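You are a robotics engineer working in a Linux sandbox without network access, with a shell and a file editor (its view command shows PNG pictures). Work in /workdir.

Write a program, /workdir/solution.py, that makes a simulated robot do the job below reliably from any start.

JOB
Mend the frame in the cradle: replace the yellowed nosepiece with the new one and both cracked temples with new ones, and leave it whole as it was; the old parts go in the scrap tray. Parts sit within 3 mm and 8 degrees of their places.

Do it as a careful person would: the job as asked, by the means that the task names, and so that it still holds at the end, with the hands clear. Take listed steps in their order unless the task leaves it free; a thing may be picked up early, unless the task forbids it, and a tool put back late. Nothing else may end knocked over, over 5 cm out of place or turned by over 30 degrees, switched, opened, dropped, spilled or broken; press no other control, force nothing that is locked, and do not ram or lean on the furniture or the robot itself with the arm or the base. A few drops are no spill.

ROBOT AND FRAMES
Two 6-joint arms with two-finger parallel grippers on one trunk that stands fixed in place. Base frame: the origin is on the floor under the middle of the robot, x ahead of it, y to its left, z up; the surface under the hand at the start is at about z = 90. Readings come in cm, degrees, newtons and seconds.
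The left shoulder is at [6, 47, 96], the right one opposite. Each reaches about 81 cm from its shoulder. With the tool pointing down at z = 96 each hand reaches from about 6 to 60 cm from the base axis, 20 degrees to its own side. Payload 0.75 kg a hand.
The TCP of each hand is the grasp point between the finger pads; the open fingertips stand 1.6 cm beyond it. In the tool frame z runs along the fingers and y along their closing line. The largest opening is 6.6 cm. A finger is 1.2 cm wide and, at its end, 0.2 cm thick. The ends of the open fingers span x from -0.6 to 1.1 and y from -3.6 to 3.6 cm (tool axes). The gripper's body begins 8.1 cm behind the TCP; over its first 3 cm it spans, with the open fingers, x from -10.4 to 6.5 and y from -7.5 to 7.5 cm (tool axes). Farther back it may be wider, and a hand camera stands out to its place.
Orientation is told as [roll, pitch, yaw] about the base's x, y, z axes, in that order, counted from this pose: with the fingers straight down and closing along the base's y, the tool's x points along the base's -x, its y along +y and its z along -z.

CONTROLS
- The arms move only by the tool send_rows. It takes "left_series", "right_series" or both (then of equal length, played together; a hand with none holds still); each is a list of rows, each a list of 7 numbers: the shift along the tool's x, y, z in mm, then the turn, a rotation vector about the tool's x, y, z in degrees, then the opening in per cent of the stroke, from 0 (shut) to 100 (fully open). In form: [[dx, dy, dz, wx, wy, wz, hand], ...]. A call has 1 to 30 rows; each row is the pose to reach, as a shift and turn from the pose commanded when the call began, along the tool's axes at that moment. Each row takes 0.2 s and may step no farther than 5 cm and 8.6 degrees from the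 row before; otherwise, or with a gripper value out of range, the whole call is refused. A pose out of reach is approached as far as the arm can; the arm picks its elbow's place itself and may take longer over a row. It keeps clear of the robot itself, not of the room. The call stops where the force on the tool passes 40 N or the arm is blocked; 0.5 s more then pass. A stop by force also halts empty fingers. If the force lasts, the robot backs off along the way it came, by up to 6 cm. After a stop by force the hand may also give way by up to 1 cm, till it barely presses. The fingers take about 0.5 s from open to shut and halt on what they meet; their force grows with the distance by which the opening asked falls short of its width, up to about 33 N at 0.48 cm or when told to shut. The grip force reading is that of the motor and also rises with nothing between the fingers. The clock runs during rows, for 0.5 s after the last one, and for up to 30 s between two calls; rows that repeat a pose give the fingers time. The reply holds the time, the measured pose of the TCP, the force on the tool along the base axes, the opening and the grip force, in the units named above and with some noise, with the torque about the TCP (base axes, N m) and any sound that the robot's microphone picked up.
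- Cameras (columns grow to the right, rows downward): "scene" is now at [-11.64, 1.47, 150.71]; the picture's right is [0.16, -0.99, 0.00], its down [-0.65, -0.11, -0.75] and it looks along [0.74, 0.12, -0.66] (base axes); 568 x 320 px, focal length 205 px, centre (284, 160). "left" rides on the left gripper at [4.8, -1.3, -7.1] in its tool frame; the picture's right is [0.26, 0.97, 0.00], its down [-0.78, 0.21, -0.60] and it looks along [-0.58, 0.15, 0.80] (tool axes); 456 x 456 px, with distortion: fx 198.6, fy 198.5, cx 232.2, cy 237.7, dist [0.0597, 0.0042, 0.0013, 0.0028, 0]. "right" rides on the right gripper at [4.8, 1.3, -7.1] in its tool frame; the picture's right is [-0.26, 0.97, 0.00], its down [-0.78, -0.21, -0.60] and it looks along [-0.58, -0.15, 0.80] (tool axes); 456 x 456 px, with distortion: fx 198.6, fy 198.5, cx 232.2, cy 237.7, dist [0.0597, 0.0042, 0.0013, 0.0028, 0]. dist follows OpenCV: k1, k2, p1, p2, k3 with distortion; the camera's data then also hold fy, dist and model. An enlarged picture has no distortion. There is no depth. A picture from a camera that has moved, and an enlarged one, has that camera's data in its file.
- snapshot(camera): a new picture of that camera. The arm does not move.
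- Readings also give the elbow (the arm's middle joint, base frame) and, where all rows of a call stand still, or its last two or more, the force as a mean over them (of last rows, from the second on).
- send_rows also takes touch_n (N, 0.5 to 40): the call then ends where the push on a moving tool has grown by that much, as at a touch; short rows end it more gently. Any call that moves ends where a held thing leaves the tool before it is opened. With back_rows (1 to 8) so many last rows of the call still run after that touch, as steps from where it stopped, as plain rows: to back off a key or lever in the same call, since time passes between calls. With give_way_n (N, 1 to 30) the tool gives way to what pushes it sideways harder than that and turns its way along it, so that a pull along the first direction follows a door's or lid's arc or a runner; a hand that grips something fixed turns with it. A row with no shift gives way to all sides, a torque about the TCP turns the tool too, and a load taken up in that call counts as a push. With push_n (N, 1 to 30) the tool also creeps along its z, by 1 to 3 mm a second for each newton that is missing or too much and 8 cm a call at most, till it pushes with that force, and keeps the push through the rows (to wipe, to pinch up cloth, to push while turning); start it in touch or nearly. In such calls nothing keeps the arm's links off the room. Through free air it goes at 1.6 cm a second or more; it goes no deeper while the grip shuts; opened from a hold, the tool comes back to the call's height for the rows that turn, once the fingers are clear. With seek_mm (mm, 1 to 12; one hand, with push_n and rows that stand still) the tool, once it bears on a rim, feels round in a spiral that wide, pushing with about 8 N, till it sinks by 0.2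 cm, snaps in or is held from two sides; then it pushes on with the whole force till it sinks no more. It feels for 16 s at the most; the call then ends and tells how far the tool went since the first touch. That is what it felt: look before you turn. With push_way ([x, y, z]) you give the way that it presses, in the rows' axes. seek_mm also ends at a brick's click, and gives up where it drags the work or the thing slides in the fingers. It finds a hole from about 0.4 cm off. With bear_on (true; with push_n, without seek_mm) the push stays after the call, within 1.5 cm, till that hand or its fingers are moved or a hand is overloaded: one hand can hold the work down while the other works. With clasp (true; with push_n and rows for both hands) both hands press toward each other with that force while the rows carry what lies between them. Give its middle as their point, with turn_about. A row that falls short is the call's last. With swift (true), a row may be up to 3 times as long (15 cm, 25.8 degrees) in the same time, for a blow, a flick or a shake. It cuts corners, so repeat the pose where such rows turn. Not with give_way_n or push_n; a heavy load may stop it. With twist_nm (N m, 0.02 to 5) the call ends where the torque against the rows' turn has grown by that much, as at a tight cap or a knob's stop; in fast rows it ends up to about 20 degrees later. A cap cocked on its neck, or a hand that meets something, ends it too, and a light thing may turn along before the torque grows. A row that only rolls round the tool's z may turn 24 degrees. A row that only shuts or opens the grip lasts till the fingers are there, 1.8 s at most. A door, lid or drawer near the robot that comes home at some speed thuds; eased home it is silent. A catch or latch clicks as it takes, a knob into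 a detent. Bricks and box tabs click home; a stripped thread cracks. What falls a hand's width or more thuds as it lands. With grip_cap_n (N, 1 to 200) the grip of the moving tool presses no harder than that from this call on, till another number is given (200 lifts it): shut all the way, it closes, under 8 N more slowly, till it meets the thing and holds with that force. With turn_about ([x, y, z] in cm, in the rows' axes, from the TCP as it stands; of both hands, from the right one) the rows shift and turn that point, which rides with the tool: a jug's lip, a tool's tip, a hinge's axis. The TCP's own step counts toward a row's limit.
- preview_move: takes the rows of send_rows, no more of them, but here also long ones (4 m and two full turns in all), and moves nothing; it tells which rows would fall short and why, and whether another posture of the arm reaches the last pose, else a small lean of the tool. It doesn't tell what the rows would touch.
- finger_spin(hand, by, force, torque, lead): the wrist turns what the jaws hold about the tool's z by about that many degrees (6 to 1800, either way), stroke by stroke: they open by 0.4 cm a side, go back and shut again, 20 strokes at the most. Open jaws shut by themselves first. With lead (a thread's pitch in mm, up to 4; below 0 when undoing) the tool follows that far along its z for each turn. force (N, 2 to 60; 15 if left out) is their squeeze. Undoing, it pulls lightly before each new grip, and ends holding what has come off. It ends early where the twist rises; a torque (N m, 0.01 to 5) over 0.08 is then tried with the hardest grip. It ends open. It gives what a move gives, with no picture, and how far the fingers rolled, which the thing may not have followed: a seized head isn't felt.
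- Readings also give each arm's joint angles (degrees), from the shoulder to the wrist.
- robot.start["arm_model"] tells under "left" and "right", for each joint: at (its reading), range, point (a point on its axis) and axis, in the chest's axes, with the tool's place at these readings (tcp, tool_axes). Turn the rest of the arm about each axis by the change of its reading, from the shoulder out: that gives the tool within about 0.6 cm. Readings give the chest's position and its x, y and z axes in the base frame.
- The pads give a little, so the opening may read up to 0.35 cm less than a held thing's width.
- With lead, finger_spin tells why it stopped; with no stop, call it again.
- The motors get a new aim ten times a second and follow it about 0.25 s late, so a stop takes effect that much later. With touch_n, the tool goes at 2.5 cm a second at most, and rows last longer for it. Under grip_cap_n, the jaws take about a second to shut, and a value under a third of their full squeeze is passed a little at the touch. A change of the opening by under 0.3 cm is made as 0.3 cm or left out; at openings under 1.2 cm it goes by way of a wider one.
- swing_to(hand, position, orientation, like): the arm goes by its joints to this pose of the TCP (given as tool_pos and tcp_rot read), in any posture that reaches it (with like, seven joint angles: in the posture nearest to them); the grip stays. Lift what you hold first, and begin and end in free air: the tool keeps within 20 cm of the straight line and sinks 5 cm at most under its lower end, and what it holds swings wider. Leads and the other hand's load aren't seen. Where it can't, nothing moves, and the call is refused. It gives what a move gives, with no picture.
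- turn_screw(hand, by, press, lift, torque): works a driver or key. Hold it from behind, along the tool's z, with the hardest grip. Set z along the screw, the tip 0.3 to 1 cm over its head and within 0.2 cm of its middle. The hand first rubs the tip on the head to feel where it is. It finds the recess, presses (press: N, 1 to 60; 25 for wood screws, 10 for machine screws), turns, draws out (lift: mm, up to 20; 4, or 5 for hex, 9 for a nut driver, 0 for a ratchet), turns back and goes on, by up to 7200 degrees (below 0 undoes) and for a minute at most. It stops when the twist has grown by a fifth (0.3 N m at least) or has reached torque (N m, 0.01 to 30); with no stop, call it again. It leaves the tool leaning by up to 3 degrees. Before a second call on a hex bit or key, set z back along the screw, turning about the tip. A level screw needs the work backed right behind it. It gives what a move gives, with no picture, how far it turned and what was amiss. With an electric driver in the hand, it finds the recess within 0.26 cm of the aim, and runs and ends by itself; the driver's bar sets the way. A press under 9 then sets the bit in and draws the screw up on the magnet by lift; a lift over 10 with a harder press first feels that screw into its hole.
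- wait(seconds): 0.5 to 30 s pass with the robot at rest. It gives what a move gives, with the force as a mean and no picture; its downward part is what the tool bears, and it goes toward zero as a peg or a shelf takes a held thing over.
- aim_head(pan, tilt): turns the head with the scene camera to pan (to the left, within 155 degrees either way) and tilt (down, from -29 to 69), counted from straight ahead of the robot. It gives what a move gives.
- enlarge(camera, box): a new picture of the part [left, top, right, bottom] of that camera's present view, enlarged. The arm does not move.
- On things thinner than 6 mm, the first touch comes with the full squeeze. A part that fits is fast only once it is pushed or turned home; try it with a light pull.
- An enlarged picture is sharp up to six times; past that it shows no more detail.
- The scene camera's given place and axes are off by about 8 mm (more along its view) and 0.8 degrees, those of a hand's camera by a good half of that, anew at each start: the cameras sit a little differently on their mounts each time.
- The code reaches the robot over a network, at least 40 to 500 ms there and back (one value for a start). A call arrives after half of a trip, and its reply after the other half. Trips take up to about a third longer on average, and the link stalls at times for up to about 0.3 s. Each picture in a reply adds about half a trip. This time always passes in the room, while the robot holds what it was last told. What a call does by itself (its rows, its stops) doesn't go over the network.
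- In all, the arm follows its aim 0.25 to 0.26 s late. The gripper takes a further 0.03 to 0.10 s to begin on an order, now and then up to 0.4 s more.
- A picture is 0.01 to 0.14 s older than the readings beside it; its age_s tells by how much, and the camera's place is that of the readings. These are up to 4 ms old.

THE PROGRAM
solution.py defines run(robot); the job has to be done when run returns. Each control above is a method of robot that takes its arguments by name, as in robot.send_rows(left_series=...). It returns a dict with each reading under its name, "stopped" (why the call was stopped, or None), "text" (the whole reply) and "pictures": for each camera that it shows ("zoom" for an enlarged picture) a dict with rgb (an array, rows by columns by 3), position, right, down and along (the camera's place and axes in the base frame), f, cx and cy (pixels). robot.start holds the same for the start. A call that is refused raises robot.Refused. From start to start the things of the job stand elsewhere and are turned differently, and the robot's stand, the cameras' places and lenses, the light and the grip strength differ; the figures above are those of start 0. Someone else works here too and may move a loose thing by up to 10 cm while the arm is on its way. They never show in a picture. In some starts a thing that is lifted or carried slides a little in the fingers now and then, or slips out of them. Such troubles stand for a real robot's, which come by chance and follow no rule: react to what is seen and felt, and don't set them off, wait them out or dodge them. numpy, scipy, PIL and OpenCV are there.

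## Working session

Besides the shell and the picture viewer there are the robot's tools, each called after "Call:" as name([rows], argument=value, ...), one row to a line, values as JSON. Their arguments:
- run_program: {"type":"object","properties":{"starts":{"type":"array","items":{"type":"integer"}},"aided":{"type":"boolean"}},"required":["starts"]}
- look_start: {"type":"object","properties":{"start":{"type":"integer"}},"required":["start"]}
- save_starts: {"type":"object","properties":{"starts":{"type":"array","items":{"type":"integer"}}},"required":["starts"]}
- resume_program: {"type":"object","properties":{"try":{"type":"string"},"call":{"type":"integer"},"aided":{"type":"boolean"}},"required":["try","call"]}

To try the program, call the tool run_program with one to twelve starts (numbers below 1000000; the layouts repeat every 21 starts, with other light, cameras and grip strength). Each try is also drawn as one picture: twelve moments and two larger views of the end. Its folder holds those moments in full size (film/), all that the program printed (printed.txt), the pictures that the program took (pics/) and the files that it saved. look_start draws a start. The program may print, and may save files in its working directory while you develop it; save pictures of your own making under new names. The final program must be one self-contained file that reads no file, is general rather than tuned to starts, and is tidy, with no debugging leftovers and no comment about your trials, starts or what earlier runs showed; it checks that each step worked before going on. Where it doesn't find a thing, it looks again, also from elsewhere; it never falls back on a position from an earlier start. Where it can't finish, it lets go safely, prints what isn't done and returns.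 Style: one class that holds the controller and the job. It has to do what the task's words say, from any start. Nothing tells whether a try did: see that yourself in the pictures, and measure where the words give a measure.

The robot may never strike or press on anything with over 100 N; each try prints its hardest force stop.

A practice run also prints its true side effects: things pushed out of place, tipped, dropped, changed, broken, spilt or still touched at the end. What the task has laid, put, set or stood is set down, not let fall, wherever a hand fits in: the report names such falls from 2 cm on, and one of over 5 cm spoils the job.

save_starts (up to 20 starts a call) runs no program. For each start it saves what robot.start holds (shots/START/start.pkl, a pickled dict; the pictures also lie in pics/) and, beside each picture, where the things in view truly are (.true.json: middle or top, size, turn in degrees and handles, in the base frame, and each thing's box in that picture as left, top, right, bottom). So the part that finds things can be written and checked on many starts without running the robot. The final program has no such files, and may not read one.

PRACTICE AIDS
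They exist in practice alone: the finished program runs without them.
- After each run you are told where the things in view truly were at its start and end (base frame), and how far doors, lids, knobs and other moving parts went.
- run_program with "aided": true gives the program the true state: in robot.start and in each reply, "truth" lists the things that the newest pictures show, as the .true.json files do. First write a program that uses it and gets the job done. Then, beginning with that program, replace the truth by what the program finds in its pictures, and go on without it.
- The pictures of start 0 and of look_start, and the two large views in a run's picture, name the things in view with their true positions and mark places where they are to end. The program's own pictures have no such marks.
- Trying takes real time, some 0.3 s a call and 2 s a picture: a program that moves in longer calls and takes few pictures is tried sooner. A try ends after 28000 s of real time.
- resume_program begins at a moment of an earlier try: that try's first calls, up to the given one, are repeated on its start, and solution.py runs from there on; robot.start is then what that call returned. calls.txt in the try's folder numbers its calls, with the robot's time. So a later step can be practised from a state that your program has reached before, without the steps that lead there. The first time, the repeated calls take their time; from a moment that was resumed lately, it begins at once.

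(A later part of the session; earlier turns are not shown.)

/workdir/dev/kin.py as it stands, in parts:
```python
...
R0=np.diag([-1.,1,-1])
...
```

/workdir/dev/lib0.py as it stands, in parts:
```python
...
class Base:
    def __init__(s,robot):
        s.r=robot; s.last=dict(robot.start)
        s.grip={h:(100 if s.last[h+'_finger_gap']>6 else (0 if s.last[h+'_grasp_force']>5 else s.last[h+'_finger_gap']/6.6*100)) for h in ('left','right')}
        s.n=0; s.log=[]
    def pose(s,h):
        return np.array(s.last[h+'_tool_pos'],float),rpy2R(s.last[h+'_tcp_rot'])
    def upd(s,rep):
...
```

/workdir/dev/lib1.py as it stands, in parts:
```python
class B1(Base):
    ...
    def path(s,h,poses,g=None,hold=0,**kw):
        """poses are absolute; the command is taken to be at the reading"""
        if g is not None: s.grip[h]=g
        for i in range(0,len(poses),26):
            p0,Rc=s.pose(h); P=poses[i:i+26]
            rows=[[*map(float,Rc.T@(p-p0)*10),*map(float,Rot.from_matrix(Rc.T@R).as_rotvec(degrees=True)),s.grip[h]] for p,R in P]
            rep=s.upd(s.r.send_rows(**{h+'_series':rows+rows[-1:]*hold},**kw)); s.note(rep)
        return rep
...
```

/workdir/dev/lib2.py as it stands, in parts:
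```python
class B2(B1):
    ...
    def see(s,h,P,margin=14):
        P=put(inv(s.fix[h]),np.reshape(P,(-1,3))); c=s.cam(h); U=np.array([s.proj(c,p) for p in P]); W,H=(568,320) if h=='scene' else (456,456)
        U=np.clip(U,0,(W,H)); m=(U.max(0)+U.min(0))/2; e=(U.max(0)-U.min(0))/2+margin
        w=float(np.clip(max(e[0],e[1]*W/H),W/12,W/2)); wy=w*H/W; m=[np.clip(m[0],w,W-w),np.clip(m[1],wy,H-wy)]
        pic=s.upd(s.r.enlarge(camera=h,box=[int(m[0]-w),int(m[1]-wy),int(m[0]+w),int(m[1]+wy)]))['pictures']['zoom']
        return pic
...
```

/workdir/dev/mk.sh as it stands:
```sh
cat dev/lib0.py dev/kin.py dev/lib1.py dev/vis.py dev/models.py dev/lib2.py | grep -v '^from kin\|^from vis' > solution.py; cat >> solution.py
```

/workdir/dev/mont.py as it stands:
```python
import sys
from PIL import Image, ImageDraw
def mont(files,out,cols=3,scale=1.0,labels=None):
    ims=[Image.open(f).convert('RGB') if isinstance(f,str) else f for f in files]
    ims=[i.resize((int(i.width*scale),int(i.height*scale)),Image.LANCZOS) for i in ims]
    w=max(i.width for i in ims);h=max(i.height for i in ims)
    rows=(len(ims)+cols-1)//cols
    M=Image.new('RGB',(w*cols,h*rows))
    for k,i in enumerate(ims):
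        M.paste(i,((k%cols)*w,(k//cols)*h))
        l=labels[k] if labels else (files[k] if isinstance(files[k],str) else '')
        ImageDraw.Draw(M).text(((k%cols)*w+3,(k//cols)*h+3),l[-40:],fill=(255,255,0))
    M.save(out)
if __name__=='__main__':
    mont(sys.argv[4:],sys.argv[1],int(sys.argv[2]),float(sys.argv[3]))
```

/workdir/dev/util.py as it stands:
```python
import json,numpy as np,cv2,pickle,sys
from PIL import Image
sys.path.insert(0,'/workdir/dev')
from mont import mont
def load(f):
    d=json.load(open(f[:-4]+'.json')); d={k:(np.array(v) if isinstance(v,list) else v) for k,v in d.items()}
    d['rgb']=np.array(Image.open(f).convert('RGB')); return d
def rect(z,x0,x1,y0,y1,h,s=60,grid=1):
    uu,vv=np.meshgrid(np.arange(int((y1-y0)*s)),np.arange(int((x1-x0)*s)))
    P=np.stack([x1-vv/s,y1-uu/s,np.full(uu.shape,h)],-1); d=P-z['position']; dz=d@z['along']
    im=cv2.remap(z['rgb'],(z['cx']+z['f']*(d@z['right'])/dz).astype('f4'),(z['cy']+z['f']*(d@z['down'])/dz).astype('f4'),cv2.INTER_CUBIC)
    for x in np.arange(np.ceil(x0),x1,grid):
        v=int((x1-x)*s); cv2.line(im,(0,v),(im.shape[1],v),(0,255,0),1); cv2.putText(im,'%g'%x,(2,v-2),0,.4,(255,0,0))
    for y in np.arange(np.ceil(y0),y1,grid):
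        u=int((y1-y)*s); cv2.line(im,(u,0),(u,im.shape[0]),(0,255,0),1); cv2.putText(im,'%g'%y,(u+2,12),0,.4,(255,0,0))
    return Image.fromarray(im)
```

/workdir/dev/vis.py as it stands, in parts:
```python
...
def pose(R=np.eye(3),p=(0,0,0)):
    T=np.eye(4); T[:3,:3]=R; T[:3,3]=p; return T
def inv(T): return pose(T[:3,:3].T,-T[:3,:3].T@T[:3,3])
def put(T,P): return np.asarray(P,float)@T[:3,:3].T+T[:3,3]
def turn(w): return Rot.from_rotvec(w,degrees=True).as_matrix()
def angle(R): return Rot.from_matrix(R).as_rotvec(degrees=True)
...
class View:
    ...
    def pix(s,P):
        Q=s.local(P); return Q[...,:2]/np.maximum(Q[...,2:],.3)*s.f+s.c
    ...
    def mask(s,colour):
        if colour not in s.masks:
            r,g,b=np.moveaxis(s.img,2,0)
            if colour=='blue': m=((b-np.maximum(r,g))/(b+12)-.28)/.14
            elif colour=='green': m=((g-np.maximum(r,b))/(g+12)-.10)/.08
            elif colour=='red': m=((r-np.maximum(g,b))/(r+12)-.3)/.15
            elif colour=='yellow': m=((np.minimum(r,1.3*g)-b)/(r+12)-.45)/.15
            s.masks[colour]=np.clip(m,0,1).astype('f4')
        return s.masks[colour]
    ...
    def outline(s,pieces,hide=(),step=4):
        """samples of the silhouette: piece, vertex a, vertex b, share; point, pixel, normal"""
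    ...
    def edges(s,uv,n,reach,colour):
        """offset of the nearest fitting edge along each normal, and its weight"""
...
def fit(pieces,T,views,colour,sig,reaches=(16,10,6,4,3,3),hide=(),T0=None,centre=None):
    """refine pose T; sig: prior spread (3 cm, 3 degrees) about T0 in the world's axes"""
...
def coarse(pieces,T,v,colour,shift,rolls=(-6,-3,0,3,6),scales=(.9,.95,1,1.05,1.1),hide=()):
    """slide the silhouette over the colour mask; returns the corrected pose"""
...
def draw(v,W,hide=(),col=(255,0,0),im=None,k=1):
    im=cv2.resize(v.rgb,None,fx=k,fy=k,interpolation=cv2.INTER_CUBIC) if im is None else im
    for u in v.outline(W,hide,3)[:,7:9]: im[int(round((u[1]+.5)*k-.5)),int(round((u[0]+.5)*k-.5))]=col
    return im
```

```bash
cd /workdir; python3 - <<'E'
import sys; sys.path.insert(0,'dev')
from util import *
D=pickle.load(open('runs/011_start0/fing.pkl','rb'))
mont([Image.fromarray(d[4]['rgb']) for d in D],'dev/m.png',4,.8,[f'{d[0]} {d[1]} {d[2]} f{d[4]["f"]:.0f}' for d in D])
E
```

```text
(no output)
```

View /workdir/dev/m.png

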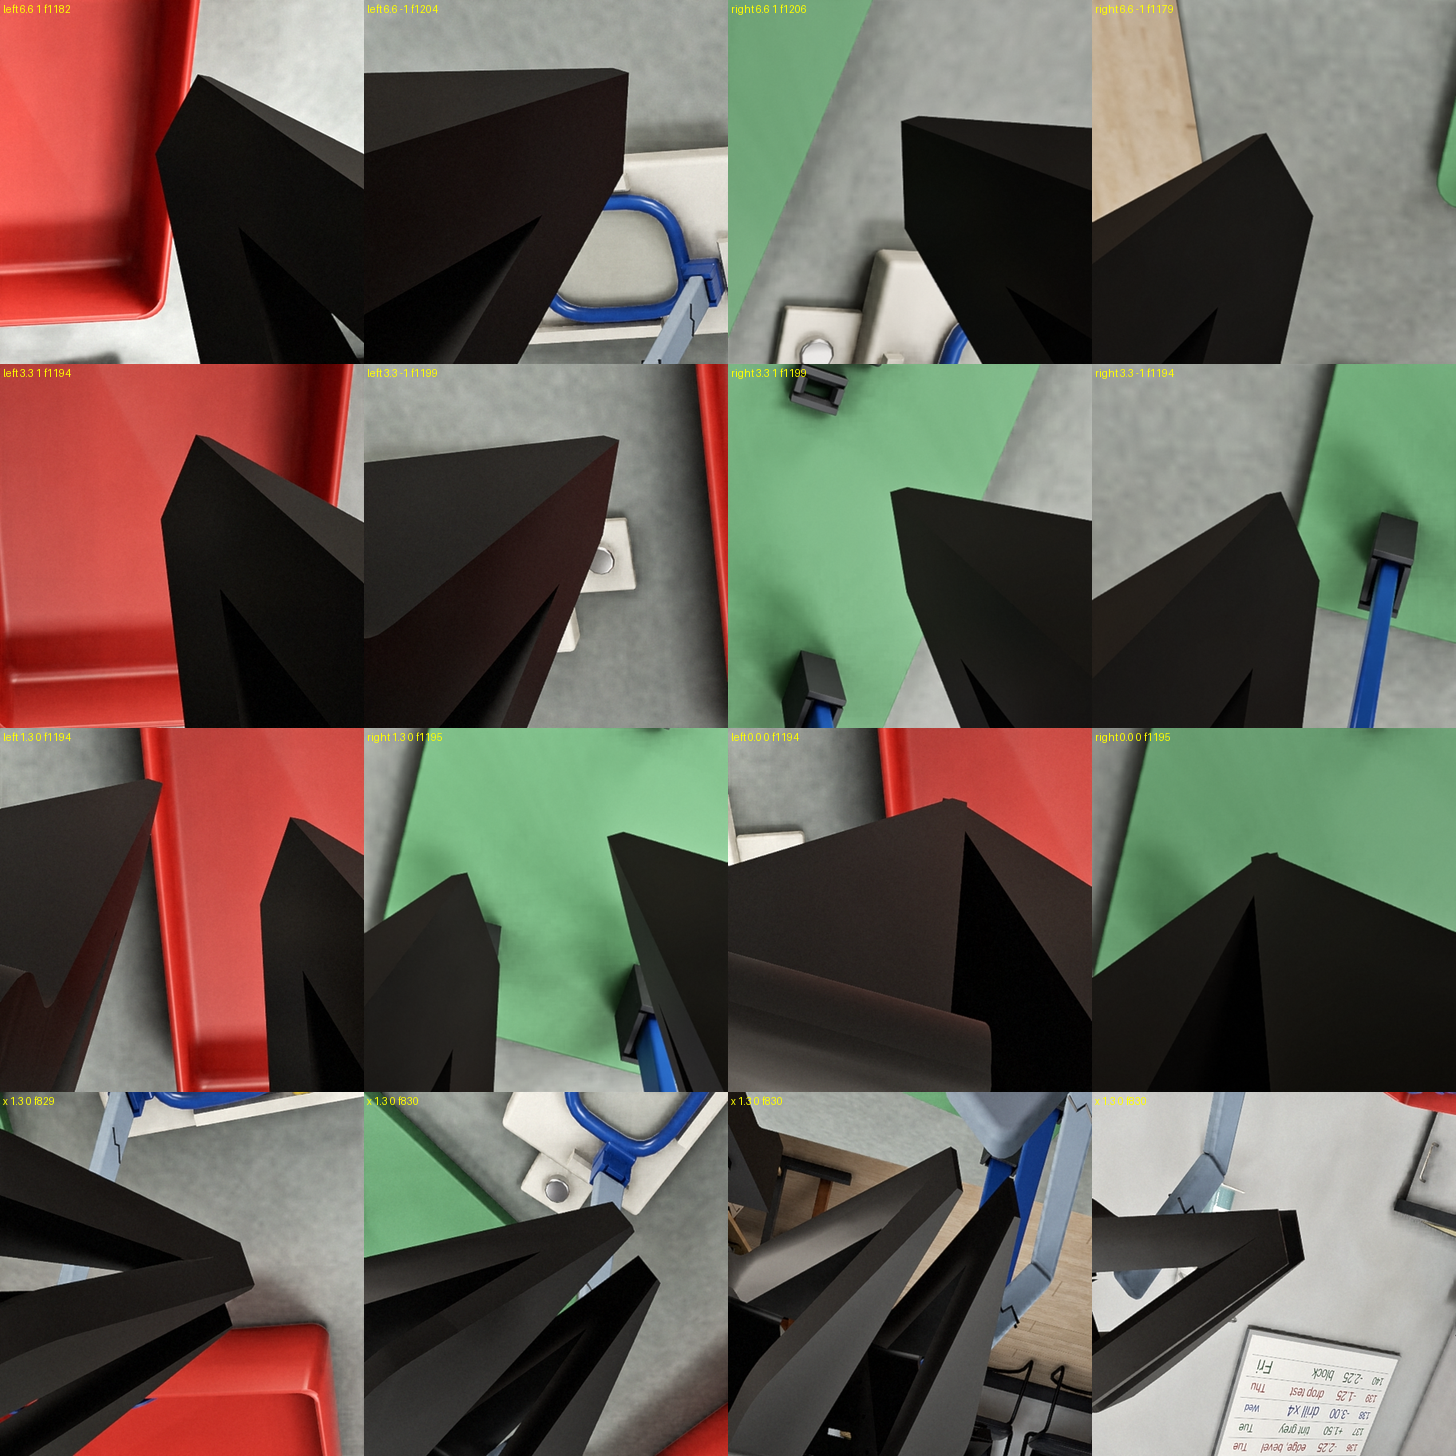

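```bash
cd /workdir; python3 - <<'E'
import re
s=open('dev/vis.py').read()
s=s.replace("            elif colour=='yellow'","            elif colour=='dark': m=(75-np.maximum(np.maximum(r,g),b))/20\n            elif colour=='yellow'")
open('dev/vis.py','w').write(s)
E
cat > dev/fit_fing.py <<'E'
import sys; sys.path.insert(0,'dev')
from util import *
from vis import *
from scipy.optimize import least_squares
D=[d for d in pickle.load(open('runs/011_start0/fing.pkl','rb')) if d[0]!='x']
par=dict(w=.6,ti=-.05,to=.15,bx0=-2.2,bx1=2.2,bi0=.4,bi1=.4,bo0=1.9,bo1=1.9,dz=0.,g=1.)
def fingers(p,gap):
    P=np.array([(-p['w'],p['ti'],1.6+p['dz']),(p['w'],p['ti'],1.6),(-p['w'],p['to'],1.6+p['dz']),(p['w'],p['to'],1.6),(p['bx0'],p['bi0'],-3),(p['bx1'],p['bi1'],-3),(p['bx0'],p['bo0'],-3),(p['bx1'],p['bo1'],-3)])+[0,gap/2,0]
    return [P,P*[1,-1,1]]
V=[]
for h,gap,sd,T,pic in D:
    v=View(pic,inv(T)); v.h_=h; v.gap=gap; V.append(v)
for h in ('left','right'):
    vs=[v for v in V if v.h_==h and v.gap==6.6]
    print(h,vs[0].T[:3,3])
    U,q,n=fit(fingers(par,6.6),np.eye(4),vs,'dark',[.5,.5,.5,.4,.4,.4],reaches=(70,60,40,30,16,8,4)); print(U[:3,3],angle(U[:3,:3]),q,n)
    for v in V:
        if v.h_==h: v.T=inv(U)@v.T
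free=['w','ti','to','bx0','bx1','bi0','bi1','bo0','bo1','dz']
for reach in (25,15,8,5,3,3):
    data=[]
    for v in V:
        S=v.outline(fingers(par,v.gap)); S=S[S[:,6]>-.8]; o,w,_=v.edges(S[:,7:9],S[:,9:11],reach,'dark'); k=w>0; S=S[k]; data.append((v,S,S[:,7:9]+o[k,None]*S[:,9:11]))
    def res(x,split=False):
        q={**par,**dict(zip(free,x))}; X=dict(zip(('left','right'),x[len(free):].reshape(2,6))); out=[]
        for v,S,tg in data:
            W=np.concatenate(fingers(q,v.gap)); o=S[:,0].astype(int)*8; P=W[o+S[:,1].astype(int)]*(1-S[:,3:4])+W[o+S[:,2].astype(int)]*S[:,3:4]
            P=P@turn(X[v.h_][3:]).T+X[v.h_][:3]; out.append(((v.pix(P)-tg)*S[:,9:11]).sum(1))
        if split: return out
        for v in V[:1]+V[2:3]:
            out.append(angle((turn(X[v.h_][3:]).T@v.T[:3,:3])@(inv([d for d in D if d[0]==v.h_][0][3])@v.read)[:3,:3].T)*4)
        out.append([(q[n]-par[n])/.5 for n in free])
        return np.concatenate(out)
    r=least_squares(res,np.r_[[par[n] for n in free],np.zeros(12)],loss='cauchy',f_scale=max(.6,reach/5),x_scale='jac')
    par={**par,**dict(zip(free,r.x))}
    med=[round(float(np.median(np.abs(o))),2) for o in res(r.x,True)]
    for v in V:
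        x=r.x[len(free):].reshape(2,6)[int(v.h_=='right')]; v.T=inv(pose(turn(x[3:]),x[:3]))@v.T
print(med,{k:round(float(v),3) for k,v in par.items()})
for v,d in ((V[0],D[0]),(V[2],D[2])):
    N=inv(d[3])@v.read; print(v.T[:3,3]-N[:3,3],angle(v.T[:3,:3]@N[:3,:3].T))
mont([Image.fromarray(draw(v,fingers(par,v.gap))) for v in V],'dev/m.png',4,.7)
E
python3 dev/fit_fing.py
```

```text
left [ 4.80162602 -1.2481743  -7.08119683]
[ 0.87571247 -0.00853777 -0.58978113] [-0.14305063  0.20340001  0.07871217] 0.39158576051779936 121
right [ 4.72394243  1.29883034 -7.08587381]
[ 0.53074686  0.13616681 -1.08124321] [ 0.13037833  0.08464816 -0.14732964] 0.26022304832713755 70
[0.71, 0.16, 0.74, 0.24, 0.29, 0.56, 0.12, 1.07, 0.58, 0.63, 3.51, 2.35] {'w': 0.507, 'ti': 0.002, 'to': 0.154, 'bx0': -1.934, 'bx1': 1.483, 'bi0': 0.361, 'bi1': -0.246, 'bo0': 1.9, 'bo1': 1.913, 'dz': 0.016, 'g': 1.0}
[-0.81597783  0.01612984 -0.10988017] [ 0.27049568 -0.03117926  0.03266462]
[-0.73718752 -0.35885247  0.87271487] [-1.36764141  0.70603255 -0.46582683]
```

```bash
cd /workdir; cat > dev/t2.py <<'E'
import sys; sys.path.insert(0,'dev')
from util import *
from vis import *
D=[d for d in pickle.load(open('runs/011_start0/fing.pkl','rb')) if d[0]!='x']
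for h,gap,sd,T,pic in D:
    v=View(pic,inv(T)); m=(v.img.max(2)<85).astype('u1')
    c=max(cv2.findContours(m,cv2.RETR_EXTERNAL,cv2.CHAIN_APPROX_NONE)[0],key=len) if sd else None
    cs=[c] if sd else sorted(cv2.findContours(m,cv2.RETR_EXTERNAL,cv2.CHAIN_APPROX_NONE)[0],key=len)[-2:]
    for c in cs:
        P=cv2.approxPolyDP(c,2,True)[:,0]
        print(h,gap,sd,[tuple(map(int,p)) for p in P if not (p.min()==0 and p.max()==455 or p.min()==455)])
E
python3 dev/t2.py
```

```text
left 6.6 1 [(248, 94), (197, 185), (194, 196), (214, 277), (251, 455), (455, 444), (446, 445), (415, 394), (416, 392), (455, 428), (455, 194), (263, 97)]
left 6.6 -1 [(330, 91), (314, 86), (0, 92), (192, 455), (305, 249), (311, 244), (329, 241), (313, 241), (311, 238), (323, 217)]
right 6.6 1 [(218, 151), (221, 286), (318, 455), (455, 160), (236, 146)]
right 6.6 -1 [(218, 167), (204, 169), (0, 279), (235, 455), (276, 269)]
left 3.3 1 [(414, 0), (386, 0), (381, 7), (376, 2), (373, 5), (374, 9), (370, 11), (371, 29), (373, 32), (378, 26), (381, 29), (377, 32), (379, 40), (372, 55), (376, 61), (369, 72), (366, 100), (369, 105), (372, 102), (373, 106), (367, 109), (372, 115), (371, 129), (364, 145), (356, 144), (260, 92), (246, 89), (209, 176), (202, 198), (232, 455), (455, 199), (412, 176), (392, 160), (392, 131), (399, 93), (398, 69), (402, 66), (400, 57), (404, 56), (403, 53), (406, 51), (403, 48), (405, 10), (414, 4)]
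left 3.3 -1 [(318, 95), (294, 90), (0, 124), (204, 454), (291, 233), (301, 194), (304, 191), (325, 190), (321, 187), (303, 187)]
right 3.3 1 [(205, 160), (224, 286), (291, 455), (455, 197), (228, 155)]
right 3.3 -1 [(304, 0), (293, 0), (288, 7), (275, 75), (251, 173), (247, 179), (235, 160), (217, 164), (0, 295), (262, 455), (284, 270), (256, 203)]
left 1.3 0 [(364, 113), (327, 218), (338, 455), (455, 160), (384, 118)]
left 1.3 0 [(174, 0), (146, 0), (149, 29), (147, 38), (153, 52), (153, 69), (0, 101), (92, 455), (166, 218), (172, 225), (172, 265), (175, 282), (173, 307), (179, 315), (177, 326), (182, 334), (180, 349), (185, 360), (184, 366), (203, 392), (208, 406), (214, 410), (212, 367), (187, 134), (202, 70), (180, 62)]
right 1.3 0 [(305, 137), (345, 293), (344, 297), (337, 296), (323, 307), (305, 327), (304, 336), (313, 357), (322, 414), (338, 419), (342, 416), (349, 438), (350, 427), (358, 412), (356, 369), (359, 365), (366, 365), (394, 455), (455, 169), (327, 131)]
right 1.3 0 [(71, 0), (65, 11), (39, 131), (13, 234), (15, 245), (0, 257), (161, 455), (169, 308), (166, 285), (171, 249), (150, 240), (129, 183), (106, 187), (31, 238), (23, 239), (79, 0)]
left 0.0 0 [(11, 134), (20, 131), (90, 127), (49, 125), (43, 128), (18, 129), (10, 125)]
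left 0.0 0 [(157, 0), (159, 8), (156, 25), (161, 49), (160, 62), (164, 65), (165, 72), (160, 94), (165, 99), (167, 120), (90, 147), (0, 173), (0, 414), (4, 418), (11, 415), (17, 421), (24, 421), (39, 428), (51, 428), (49, 431), (59, 431), (66, 434), (66, 437), (88, 440), (89, 444), (107, 444), (108, 447), (131, 450), (137, 455), (455, 199), (303, 103), (296, 93), (270, 89), (265, 94), (199, 113), (196, 105), (187, 2)]
right 0.0 0 [(73, 0), (58, 0), (43, 46), (31, 119), (0, 243), (0, 309)]
right 0.0 0 [(0, 311), (455, 256), (239, 165), (231, 156), (218, 156), (201, 161), (197, 171), (8, 308)]
```

```bash
cd /workdir; cat > dev/t2.py <<'E'
import sys; sys.path.insert(0,'dev')
from util import *
from vis import *
from scipy.optimize import least_squares
np.set_printoptions(precision=3,suppress=True,linewidth=170)
D=[d for d in pickle.load(open('runs/011_start0/fing.pkl','rb')) if d[0]!='x']
O=[(0,1,(248,94),(263,97),(195,194)),(1,-1,(330,91),(314,86),(324,216)),(4,1,(246,89),(260,92),(202,195)),(5,-1,(318,95),(298,90),None),(8,1,(364,113),(384,118),(327,218)),(8,-1,(202,70),(183,63),None),
(2,1,(218,151),(236,146),(221,286)),(3,-1,(218,167),(204,169),(276,269)),(6,1,(205,160),(228,155),(224,286)),(7,-1,(235,160),(217,164),(284,270)),(9,1,(305,137),(327,131),None),(9,-1,(129,183),(106,187),(169,295))]
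def res(x):
    w,ti,to,dz,dy=x[:5]; X=dict(zip(('left','right'),x[5:].reshape(2,6))); out=[]
    for i,sd,*U in O:
        h,gap,_,T,pic=D[i]; v=View(pic,inv(T)) if i not in C else C[i]; C[i]=v
        gap={1.3:1.32}.get(gap,gap)
        for u,P in zip(U,[(w,ti,1.6),(w,to,1.6),(-w,ti+dy,1.6+dz)]):
            if u is None: continue
            P=(np.array(P)+[0,gap/2,0])*[1,sd,1]; c=v.T[:3,3]
            out+=list(v.pix(turn(X[h][3:]).T@(P-c-X[h][:3])+c)-u)
    return np.r_[out,X['left'][3:]*2,X['right'][3:]*2]
C={}
r=least_squares(res,np.r_[.6,0,.15,0,0,np.zeros(12)],loss='soft_l1'); print(r.x[:5],r.x[5:].reshape(2,6),r.fun.round(1))
E
python3 dev/t2.py
```

```text
[ 0.487  0.007  0.146 -0.047 -0.018] [[-0.841  0.04  -0.124  0.415  0.065  0.041]
 [-0.651 -0.246  0.926 -0.756 -0.034 -0.089]] [-0.1 -1.   0.2 -0.   0.3 -1.2  1.8 -0.5 -1.6 -0.5 -0.  -0.2 -0.5  0.1  1.8  1.3 -1.  -0.2 -0.2 -0.1  1.5  0.2  1.9 -0.  -1.3 -0.7 -0.   3.7 -1.3  0.7  0.1  3.2 -0.2
  1.6  3.2  1.3  1.5 -0.1  1.9  0.4 -0.8  2.6  2.   2.5 -3.1  0.2 -6.1  0.2 -2.5 -0.8 -0.3 -0.7 -0.1 -0.2 -0.6  0.1  3.1 -1.4  0.5 -0.2 -2.2 -2.6  2.4 -2.  -0.3 -0.1
  0.8  0.1  0.1 -1.5 -0.1 -0.2]
```

```bash
cd /workdir; python3 - <<'E'
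s=open('dev/fit_fing.py').read()
a=s.index("for h in ('left','right'):"); b=s.index("free=[")
s=s[:a]+"""for v in V:
    x=np.array([-0.841,0.04,-0.124,0.415,0.065,0.041] if v.h_=='left' else [-0.651,-0.246,0.926,-0.756,-0.034,-0.089])
    v.T=pose(turn(x[3:])@v.T[:3,:3],v.T[:3,3]+x[:3])
"""+s[b:]
s=s.replace("w=.6,ti=-.05,to=.15,bx0=-2.2,bx1=2.2,bi0=.4,bi1=.4,bo0=1.9,bo1=1.9","w=.49,ti=0.,to=.15,bx0=-1.9,bx1=1.9,bi0=.4,bi1=.4,bo0=1.9,bo1=1.9").replace("(25,15,8,5,3,3)","(40,25,15,8,5,3,3)")
s=s.replace("V=[]","V=[]; D=[d for d in D if d[1]>0]")
open('dev/fit_fing.py','w').write(s)
E
python3 dev/fit_fing.py
```

```text
[0.18, 0.09, 0.37, 0.93, 0.42, 0.42, 0.39, 1.25, 0.29, 0.52] {'w': 0.505, 'ti': -0.011, 'to': 0.146, 'bx0': -2.185, 'bx1': 1.419, 'bi0': 0.463, 'bi1': 0.4, 'bo0': 1.9, 'bo1': 2.166, 'dz': 0.007, 'g': 1.0}
[-0.81743512  0.00836343 -0.06649287] [ 0.19739676 -0.1319397   0.05653766]
[-0.68961386 -0.27559495  0.95033337] [-0.93221525  0.15711926 -0.21305913]
```

View /workdir/dev/m.png

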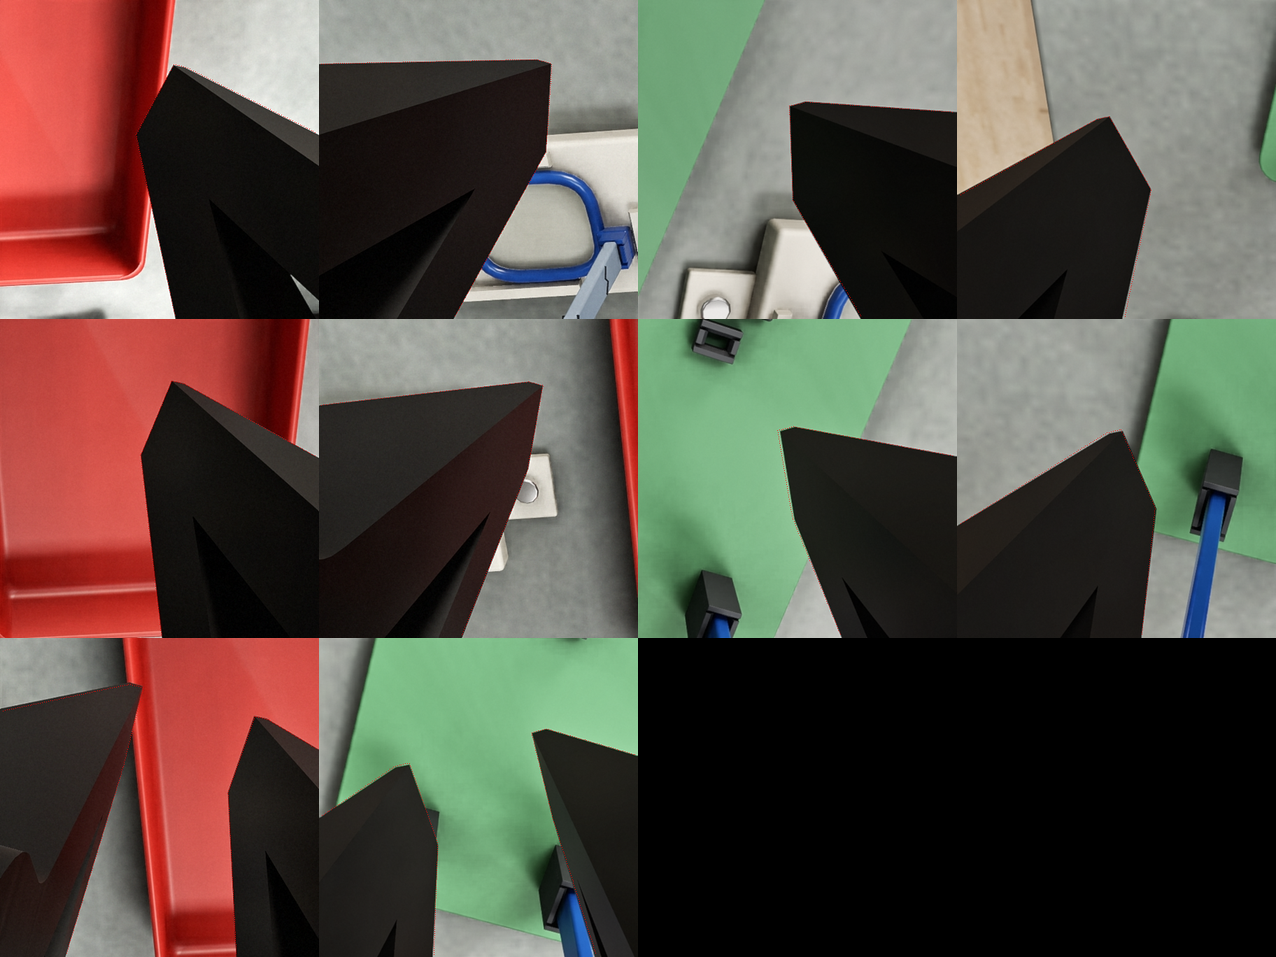

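```bash
cd /workdir; cat >> dev/util.py <<'E'
def undist(p,box=None,n=456):
    """emulate enlarge on a full picture"""
    K=np.array([[p['f'],0,p['cx']],[0,p.get('fy',p['f']),p['cy']],[0,0,1]]); h,w=p['rgb'].shape[:2]
    l,t,r,b=box or (0,0,w,h); k=w/(r-l); K2=np.array([[p['f']*k,0,(p['cx']-l)*k],[0,p['f']*k,(p['cy']-t)*k],[0,0,1]])
    m=cv2.initUndistortRectifyMap(K,np.array(p.get('dist',[0.]*5),float),None,K2,(w,h),cv2.CV_32FC1)
    return {**p,'rgb':cv2.remap(p['rgb'],*m,cv2.INTER_CUBIC),'f':K2[0,0],'cx':K2[0,2],'cy':K2[1,2]}
E
cat > dev/t3.py <<'E'
import sys,glob; sys.path.insert(0,'dev')
from util import *
from vis import *
from kin import R0
np.set_printoptions(precision=2,suppress=True,linewidth=170)
def fingers(gap):
    P=np.array([(-.5,0,1.6),(.5,0,1.6),(-.5,.15,1.6),(.5,.15,1.6),(-2.185,.46,-3),(1.42,.4,-3),(-2.185,2.1,-3),(1.42,2.16,-3)])+[0,gap/2,0]
    return [P,P*[1,-1,1]]
R={'left':[],'right':[]}; ims=[]
for f in sorted(glob.glob('shots/*/start.pkl')):
    d=pickle.load(open(f,'rb'))
    for h in R:
        T=pose(Rot.from_euler('xyz',d[h+'_tcp_rot'],degrees=True).as_matrix()@R0,d[h+'_tool_pos']); p=d['pictures'][h]
        v0=View(p,inv(T)); u=v0.pix(np.array([0,0,1.6])); v=View(undist(p,(u[0]-120,u[1]-100,u[0]+120,u[1]+140)),inv(T))
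        W=fingers(d[h+'_finger_gap']); U=coarse(W,pose(p=[.4,0,0]),v,'dark',70,(0,),np.arange(.85,1.16,.025)); U=pose(p=put(U,[0,0,1.6])-[0,0,1.6])
        U,q,n=fit(W,U,[v],'dark',[1,1,1,.3,.3,.3],T0=pose(p=[.4,0,0]),centre=v.T[:3,3])
        R[h].append(np.r_[put(U,[0,0,1.6])-[0,0,1.6],angle(U[:3,:3]),q,n,p['f'],*v0.T[:3,3]]); ims.append(Image.fromarray(draw(v,[put(U,P) for P in W])))
for h in R:
    A=np.array(R[h]); print(h,np.median(A,0),A.std(0)); print(A[A[:,6]<.6])
mont(ims[:24],'dev/m.png',6,.5)
E
python3 dev/t3.py
```

```text
left [  0.28   0.09   0.05   0.03  -0.05   0.07   0.82 155.5  198.6    4.81  -1.27  -7.11] [0.38 0.32 0.58 0.08 0.05 0.12 0.05 8.59 0.   0.05 0.03 0.07]
[]
right [  0.38  -0.08   0.08   0.02  -0.05  -0.04   0.88 166.5  198.6    4.82   1.28  -7.07] [0.39 0.23 0.52 0.12 0.05 0.14 0.04 5.29 0.   0.05 0.05 0.02]
[]
```

```bash
mkdir -p /workdir/src; cd /workdir; python3 -c "
import pickle,numpy as np
np.set_printoptions(precision=4,suppress=True)
import sys; sys.path.insert(0,'dev')
from vis import *; from kin import R0
import glob
A={'left':[],'right':[]}
for f in glob.glob('shots/*/start.pkl'):
    d=pickle.load(open(f,'rb'))
    for h in A:
        T=pose(Rot.from_euler('xyz',d[h+'_tcp_rot'],degrees=True).as_matrix()@R0,d[h+'_tool_pos']); A[h].append(View(d['pictures'][h],inv(T)).T)
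for h in A: print(np.mean(A[h],0),np.std(A[h],0).max())
print({k:v for k,v in d['pictures']['left'].items() if k!='rgb'}); print({k:v for k,v in d['pictures']['scene'].items() if k!='rgb'})
D=pickle.load(open('runs/011_start0/fing.pkl','rb')); print({k:v for k,v in D[0][4].items() if k!='rgb'})
for f in sorted(glob.glob('shots/*/start.pkl'))[:12]:
    d=pickle.load(open(f,'rb')); print(d['left_tool_pos'],d['right_tool_pos'],d['head pan, tilt'],d['pictures']['scene']['position'],d['pictures']['scene']['f'],d['pictures']['left']['f'],d['chest position'])
import scipy; print(scipy.__version__,np.__version__,cv2.__version__)
"
```

```text
[[ 0.2555 -0.7758 -0.5769  4.7911]
 [ 0.9668  0.2051  0.1524 -1.2706]
 [ 0.0001 -0.5967  0.8025 -7.0945]
 [ 0.      0.      0.      1.    ]] 0.06859779518095166
[[-0.2561 -0.7756 -0.577   4.8113]
 [ 0.9667 -0.2054 -0.153   1.2756]
 [ 0.0002 -0.5969  0.8023 -7.0695]
 [ 0.      0.      0.      1.    ]] 0.052293498102001686
{'position': array([ 23.28,   6.16, 118.32]), 'right': array([-0.2523,  0.9674,  0.0214]), 'down': array([0.7826, 0.191 , 0.5926]), 'along': array([ 0.5693,  0.1663, -0.8052]), 'f': 198.6, 'cx': 232.2, 'cy': 237.7, 'fy': 198.5, 'dist': array([0.0597, 0.0042, 0.0013, 0.0028, 0.    ]), 'model': 'radial', 'age_s': 0.042}
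{'position': array([-12.45,   1.53, 149.44]), 'right': array([ 0.1827, -0.9832,  0.    ]), 'down': array([-0.7512, -0.1396, -0.6452]), 'along': array([ 0.6343,  0.1179, -0.7641]), 'f': 205.4, 'cx': 284.0, 'cy': 160.0, 'age_s': 0.047}
{'position': array([ 28.5 ,  14.34, 119.68]), 'right': array([0.0883, 0.9958, 0.0234]), 'down': array([ 0.8452, -0.0874,  0.5271]), 'along': array([ 0.527 , -0.0268, -0.8494]), 'f': 1181.8, 'cx': -180.0, 'cy': 288.3, 'age_s': 0.039}
[27.15, 9.99, 111.26] [30.0, -18.79, 111.31] [9.2, 41.5] [-11.64   1.47 150.71] 204.8 198.6 [0.0, -0.01, 96.01]
[28.0, 7.55, 111.19] [31.27, -73.26, 110.51] [10.5, 49.8] [-12.45   1.53 149.44] 205.4 198.6 [0.01, -0.0, 95.99]
[27.81, 8.15, 111.24] [32.12, -72.37, 110.19] [-15.7, 44.3] [-12.1   -2.41 150.27] 243.6 198.6 [0.01, 0.0, 96.01]
[26.91, 10.9, 114.41] [31.25, -73.28, 110.19] [2.8, 56.0] [-13.03   0.37 148.56] 211.9 198.6 [0.01, 0.02, 96.0]
[27.52, 9.22, 111.2] [28.59, -75.56, 110.45] [3.9, 51.4] [-12.49   0.55 149.21] 261.7 198.6 [0.0, -0.01, 96.01]
[31.41, 16.47, 111.24] [32.24, -72.26, 110.13] [-18.9, 54.9] [-13.3   -2.54 148.71] 214.4 198.6 [0.01, -0.01, 95.99]
[39.48, 40.19, 111.35] [30.05, -46.97, 115.6] [25.8, 43.6] [-12.59   3.91 150.38] 237.0 198.6 [-0.01, -0.01, 96.01]
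[27.17, 10.12, 111.22] [31.71, -72.87, 110.45] [2.7, 57.0] [-13.14   0.36 148.43] 191.6 198.6 [0.0, -0.01, 96.01]
[27.45, 9.12, 113.56] [31.69, -72.81, 110.06] [-7.4, 53.3] [-12.76  -1.02 148.94] 214.5 198.6 [-0.01, 0.01, 96.01]
[30.23, 29.15, 116.42] [38.64, -63.12, 110.09] [14.5, 41.0] [-11.77   2.32 150.79] 261.8 198.6 [-0.02, 0.01, 96.0]
[27.48, 31.63, 117.36] [30.03, -47.04, 115.67] [5.5, 37.5] [-11.25   0.91 151.37] 259.2 198.6 [0.01, -0.0, 96.02]
[30.25, 18.49, 111.3] [28.12, -6.42, 111.2] [14.7, 53.7] [-13.     2.02 148.88] 212.5 198.6 [-0.01, 0.01, 96.01]
1.16.1 2.3.5 4.12.0
```

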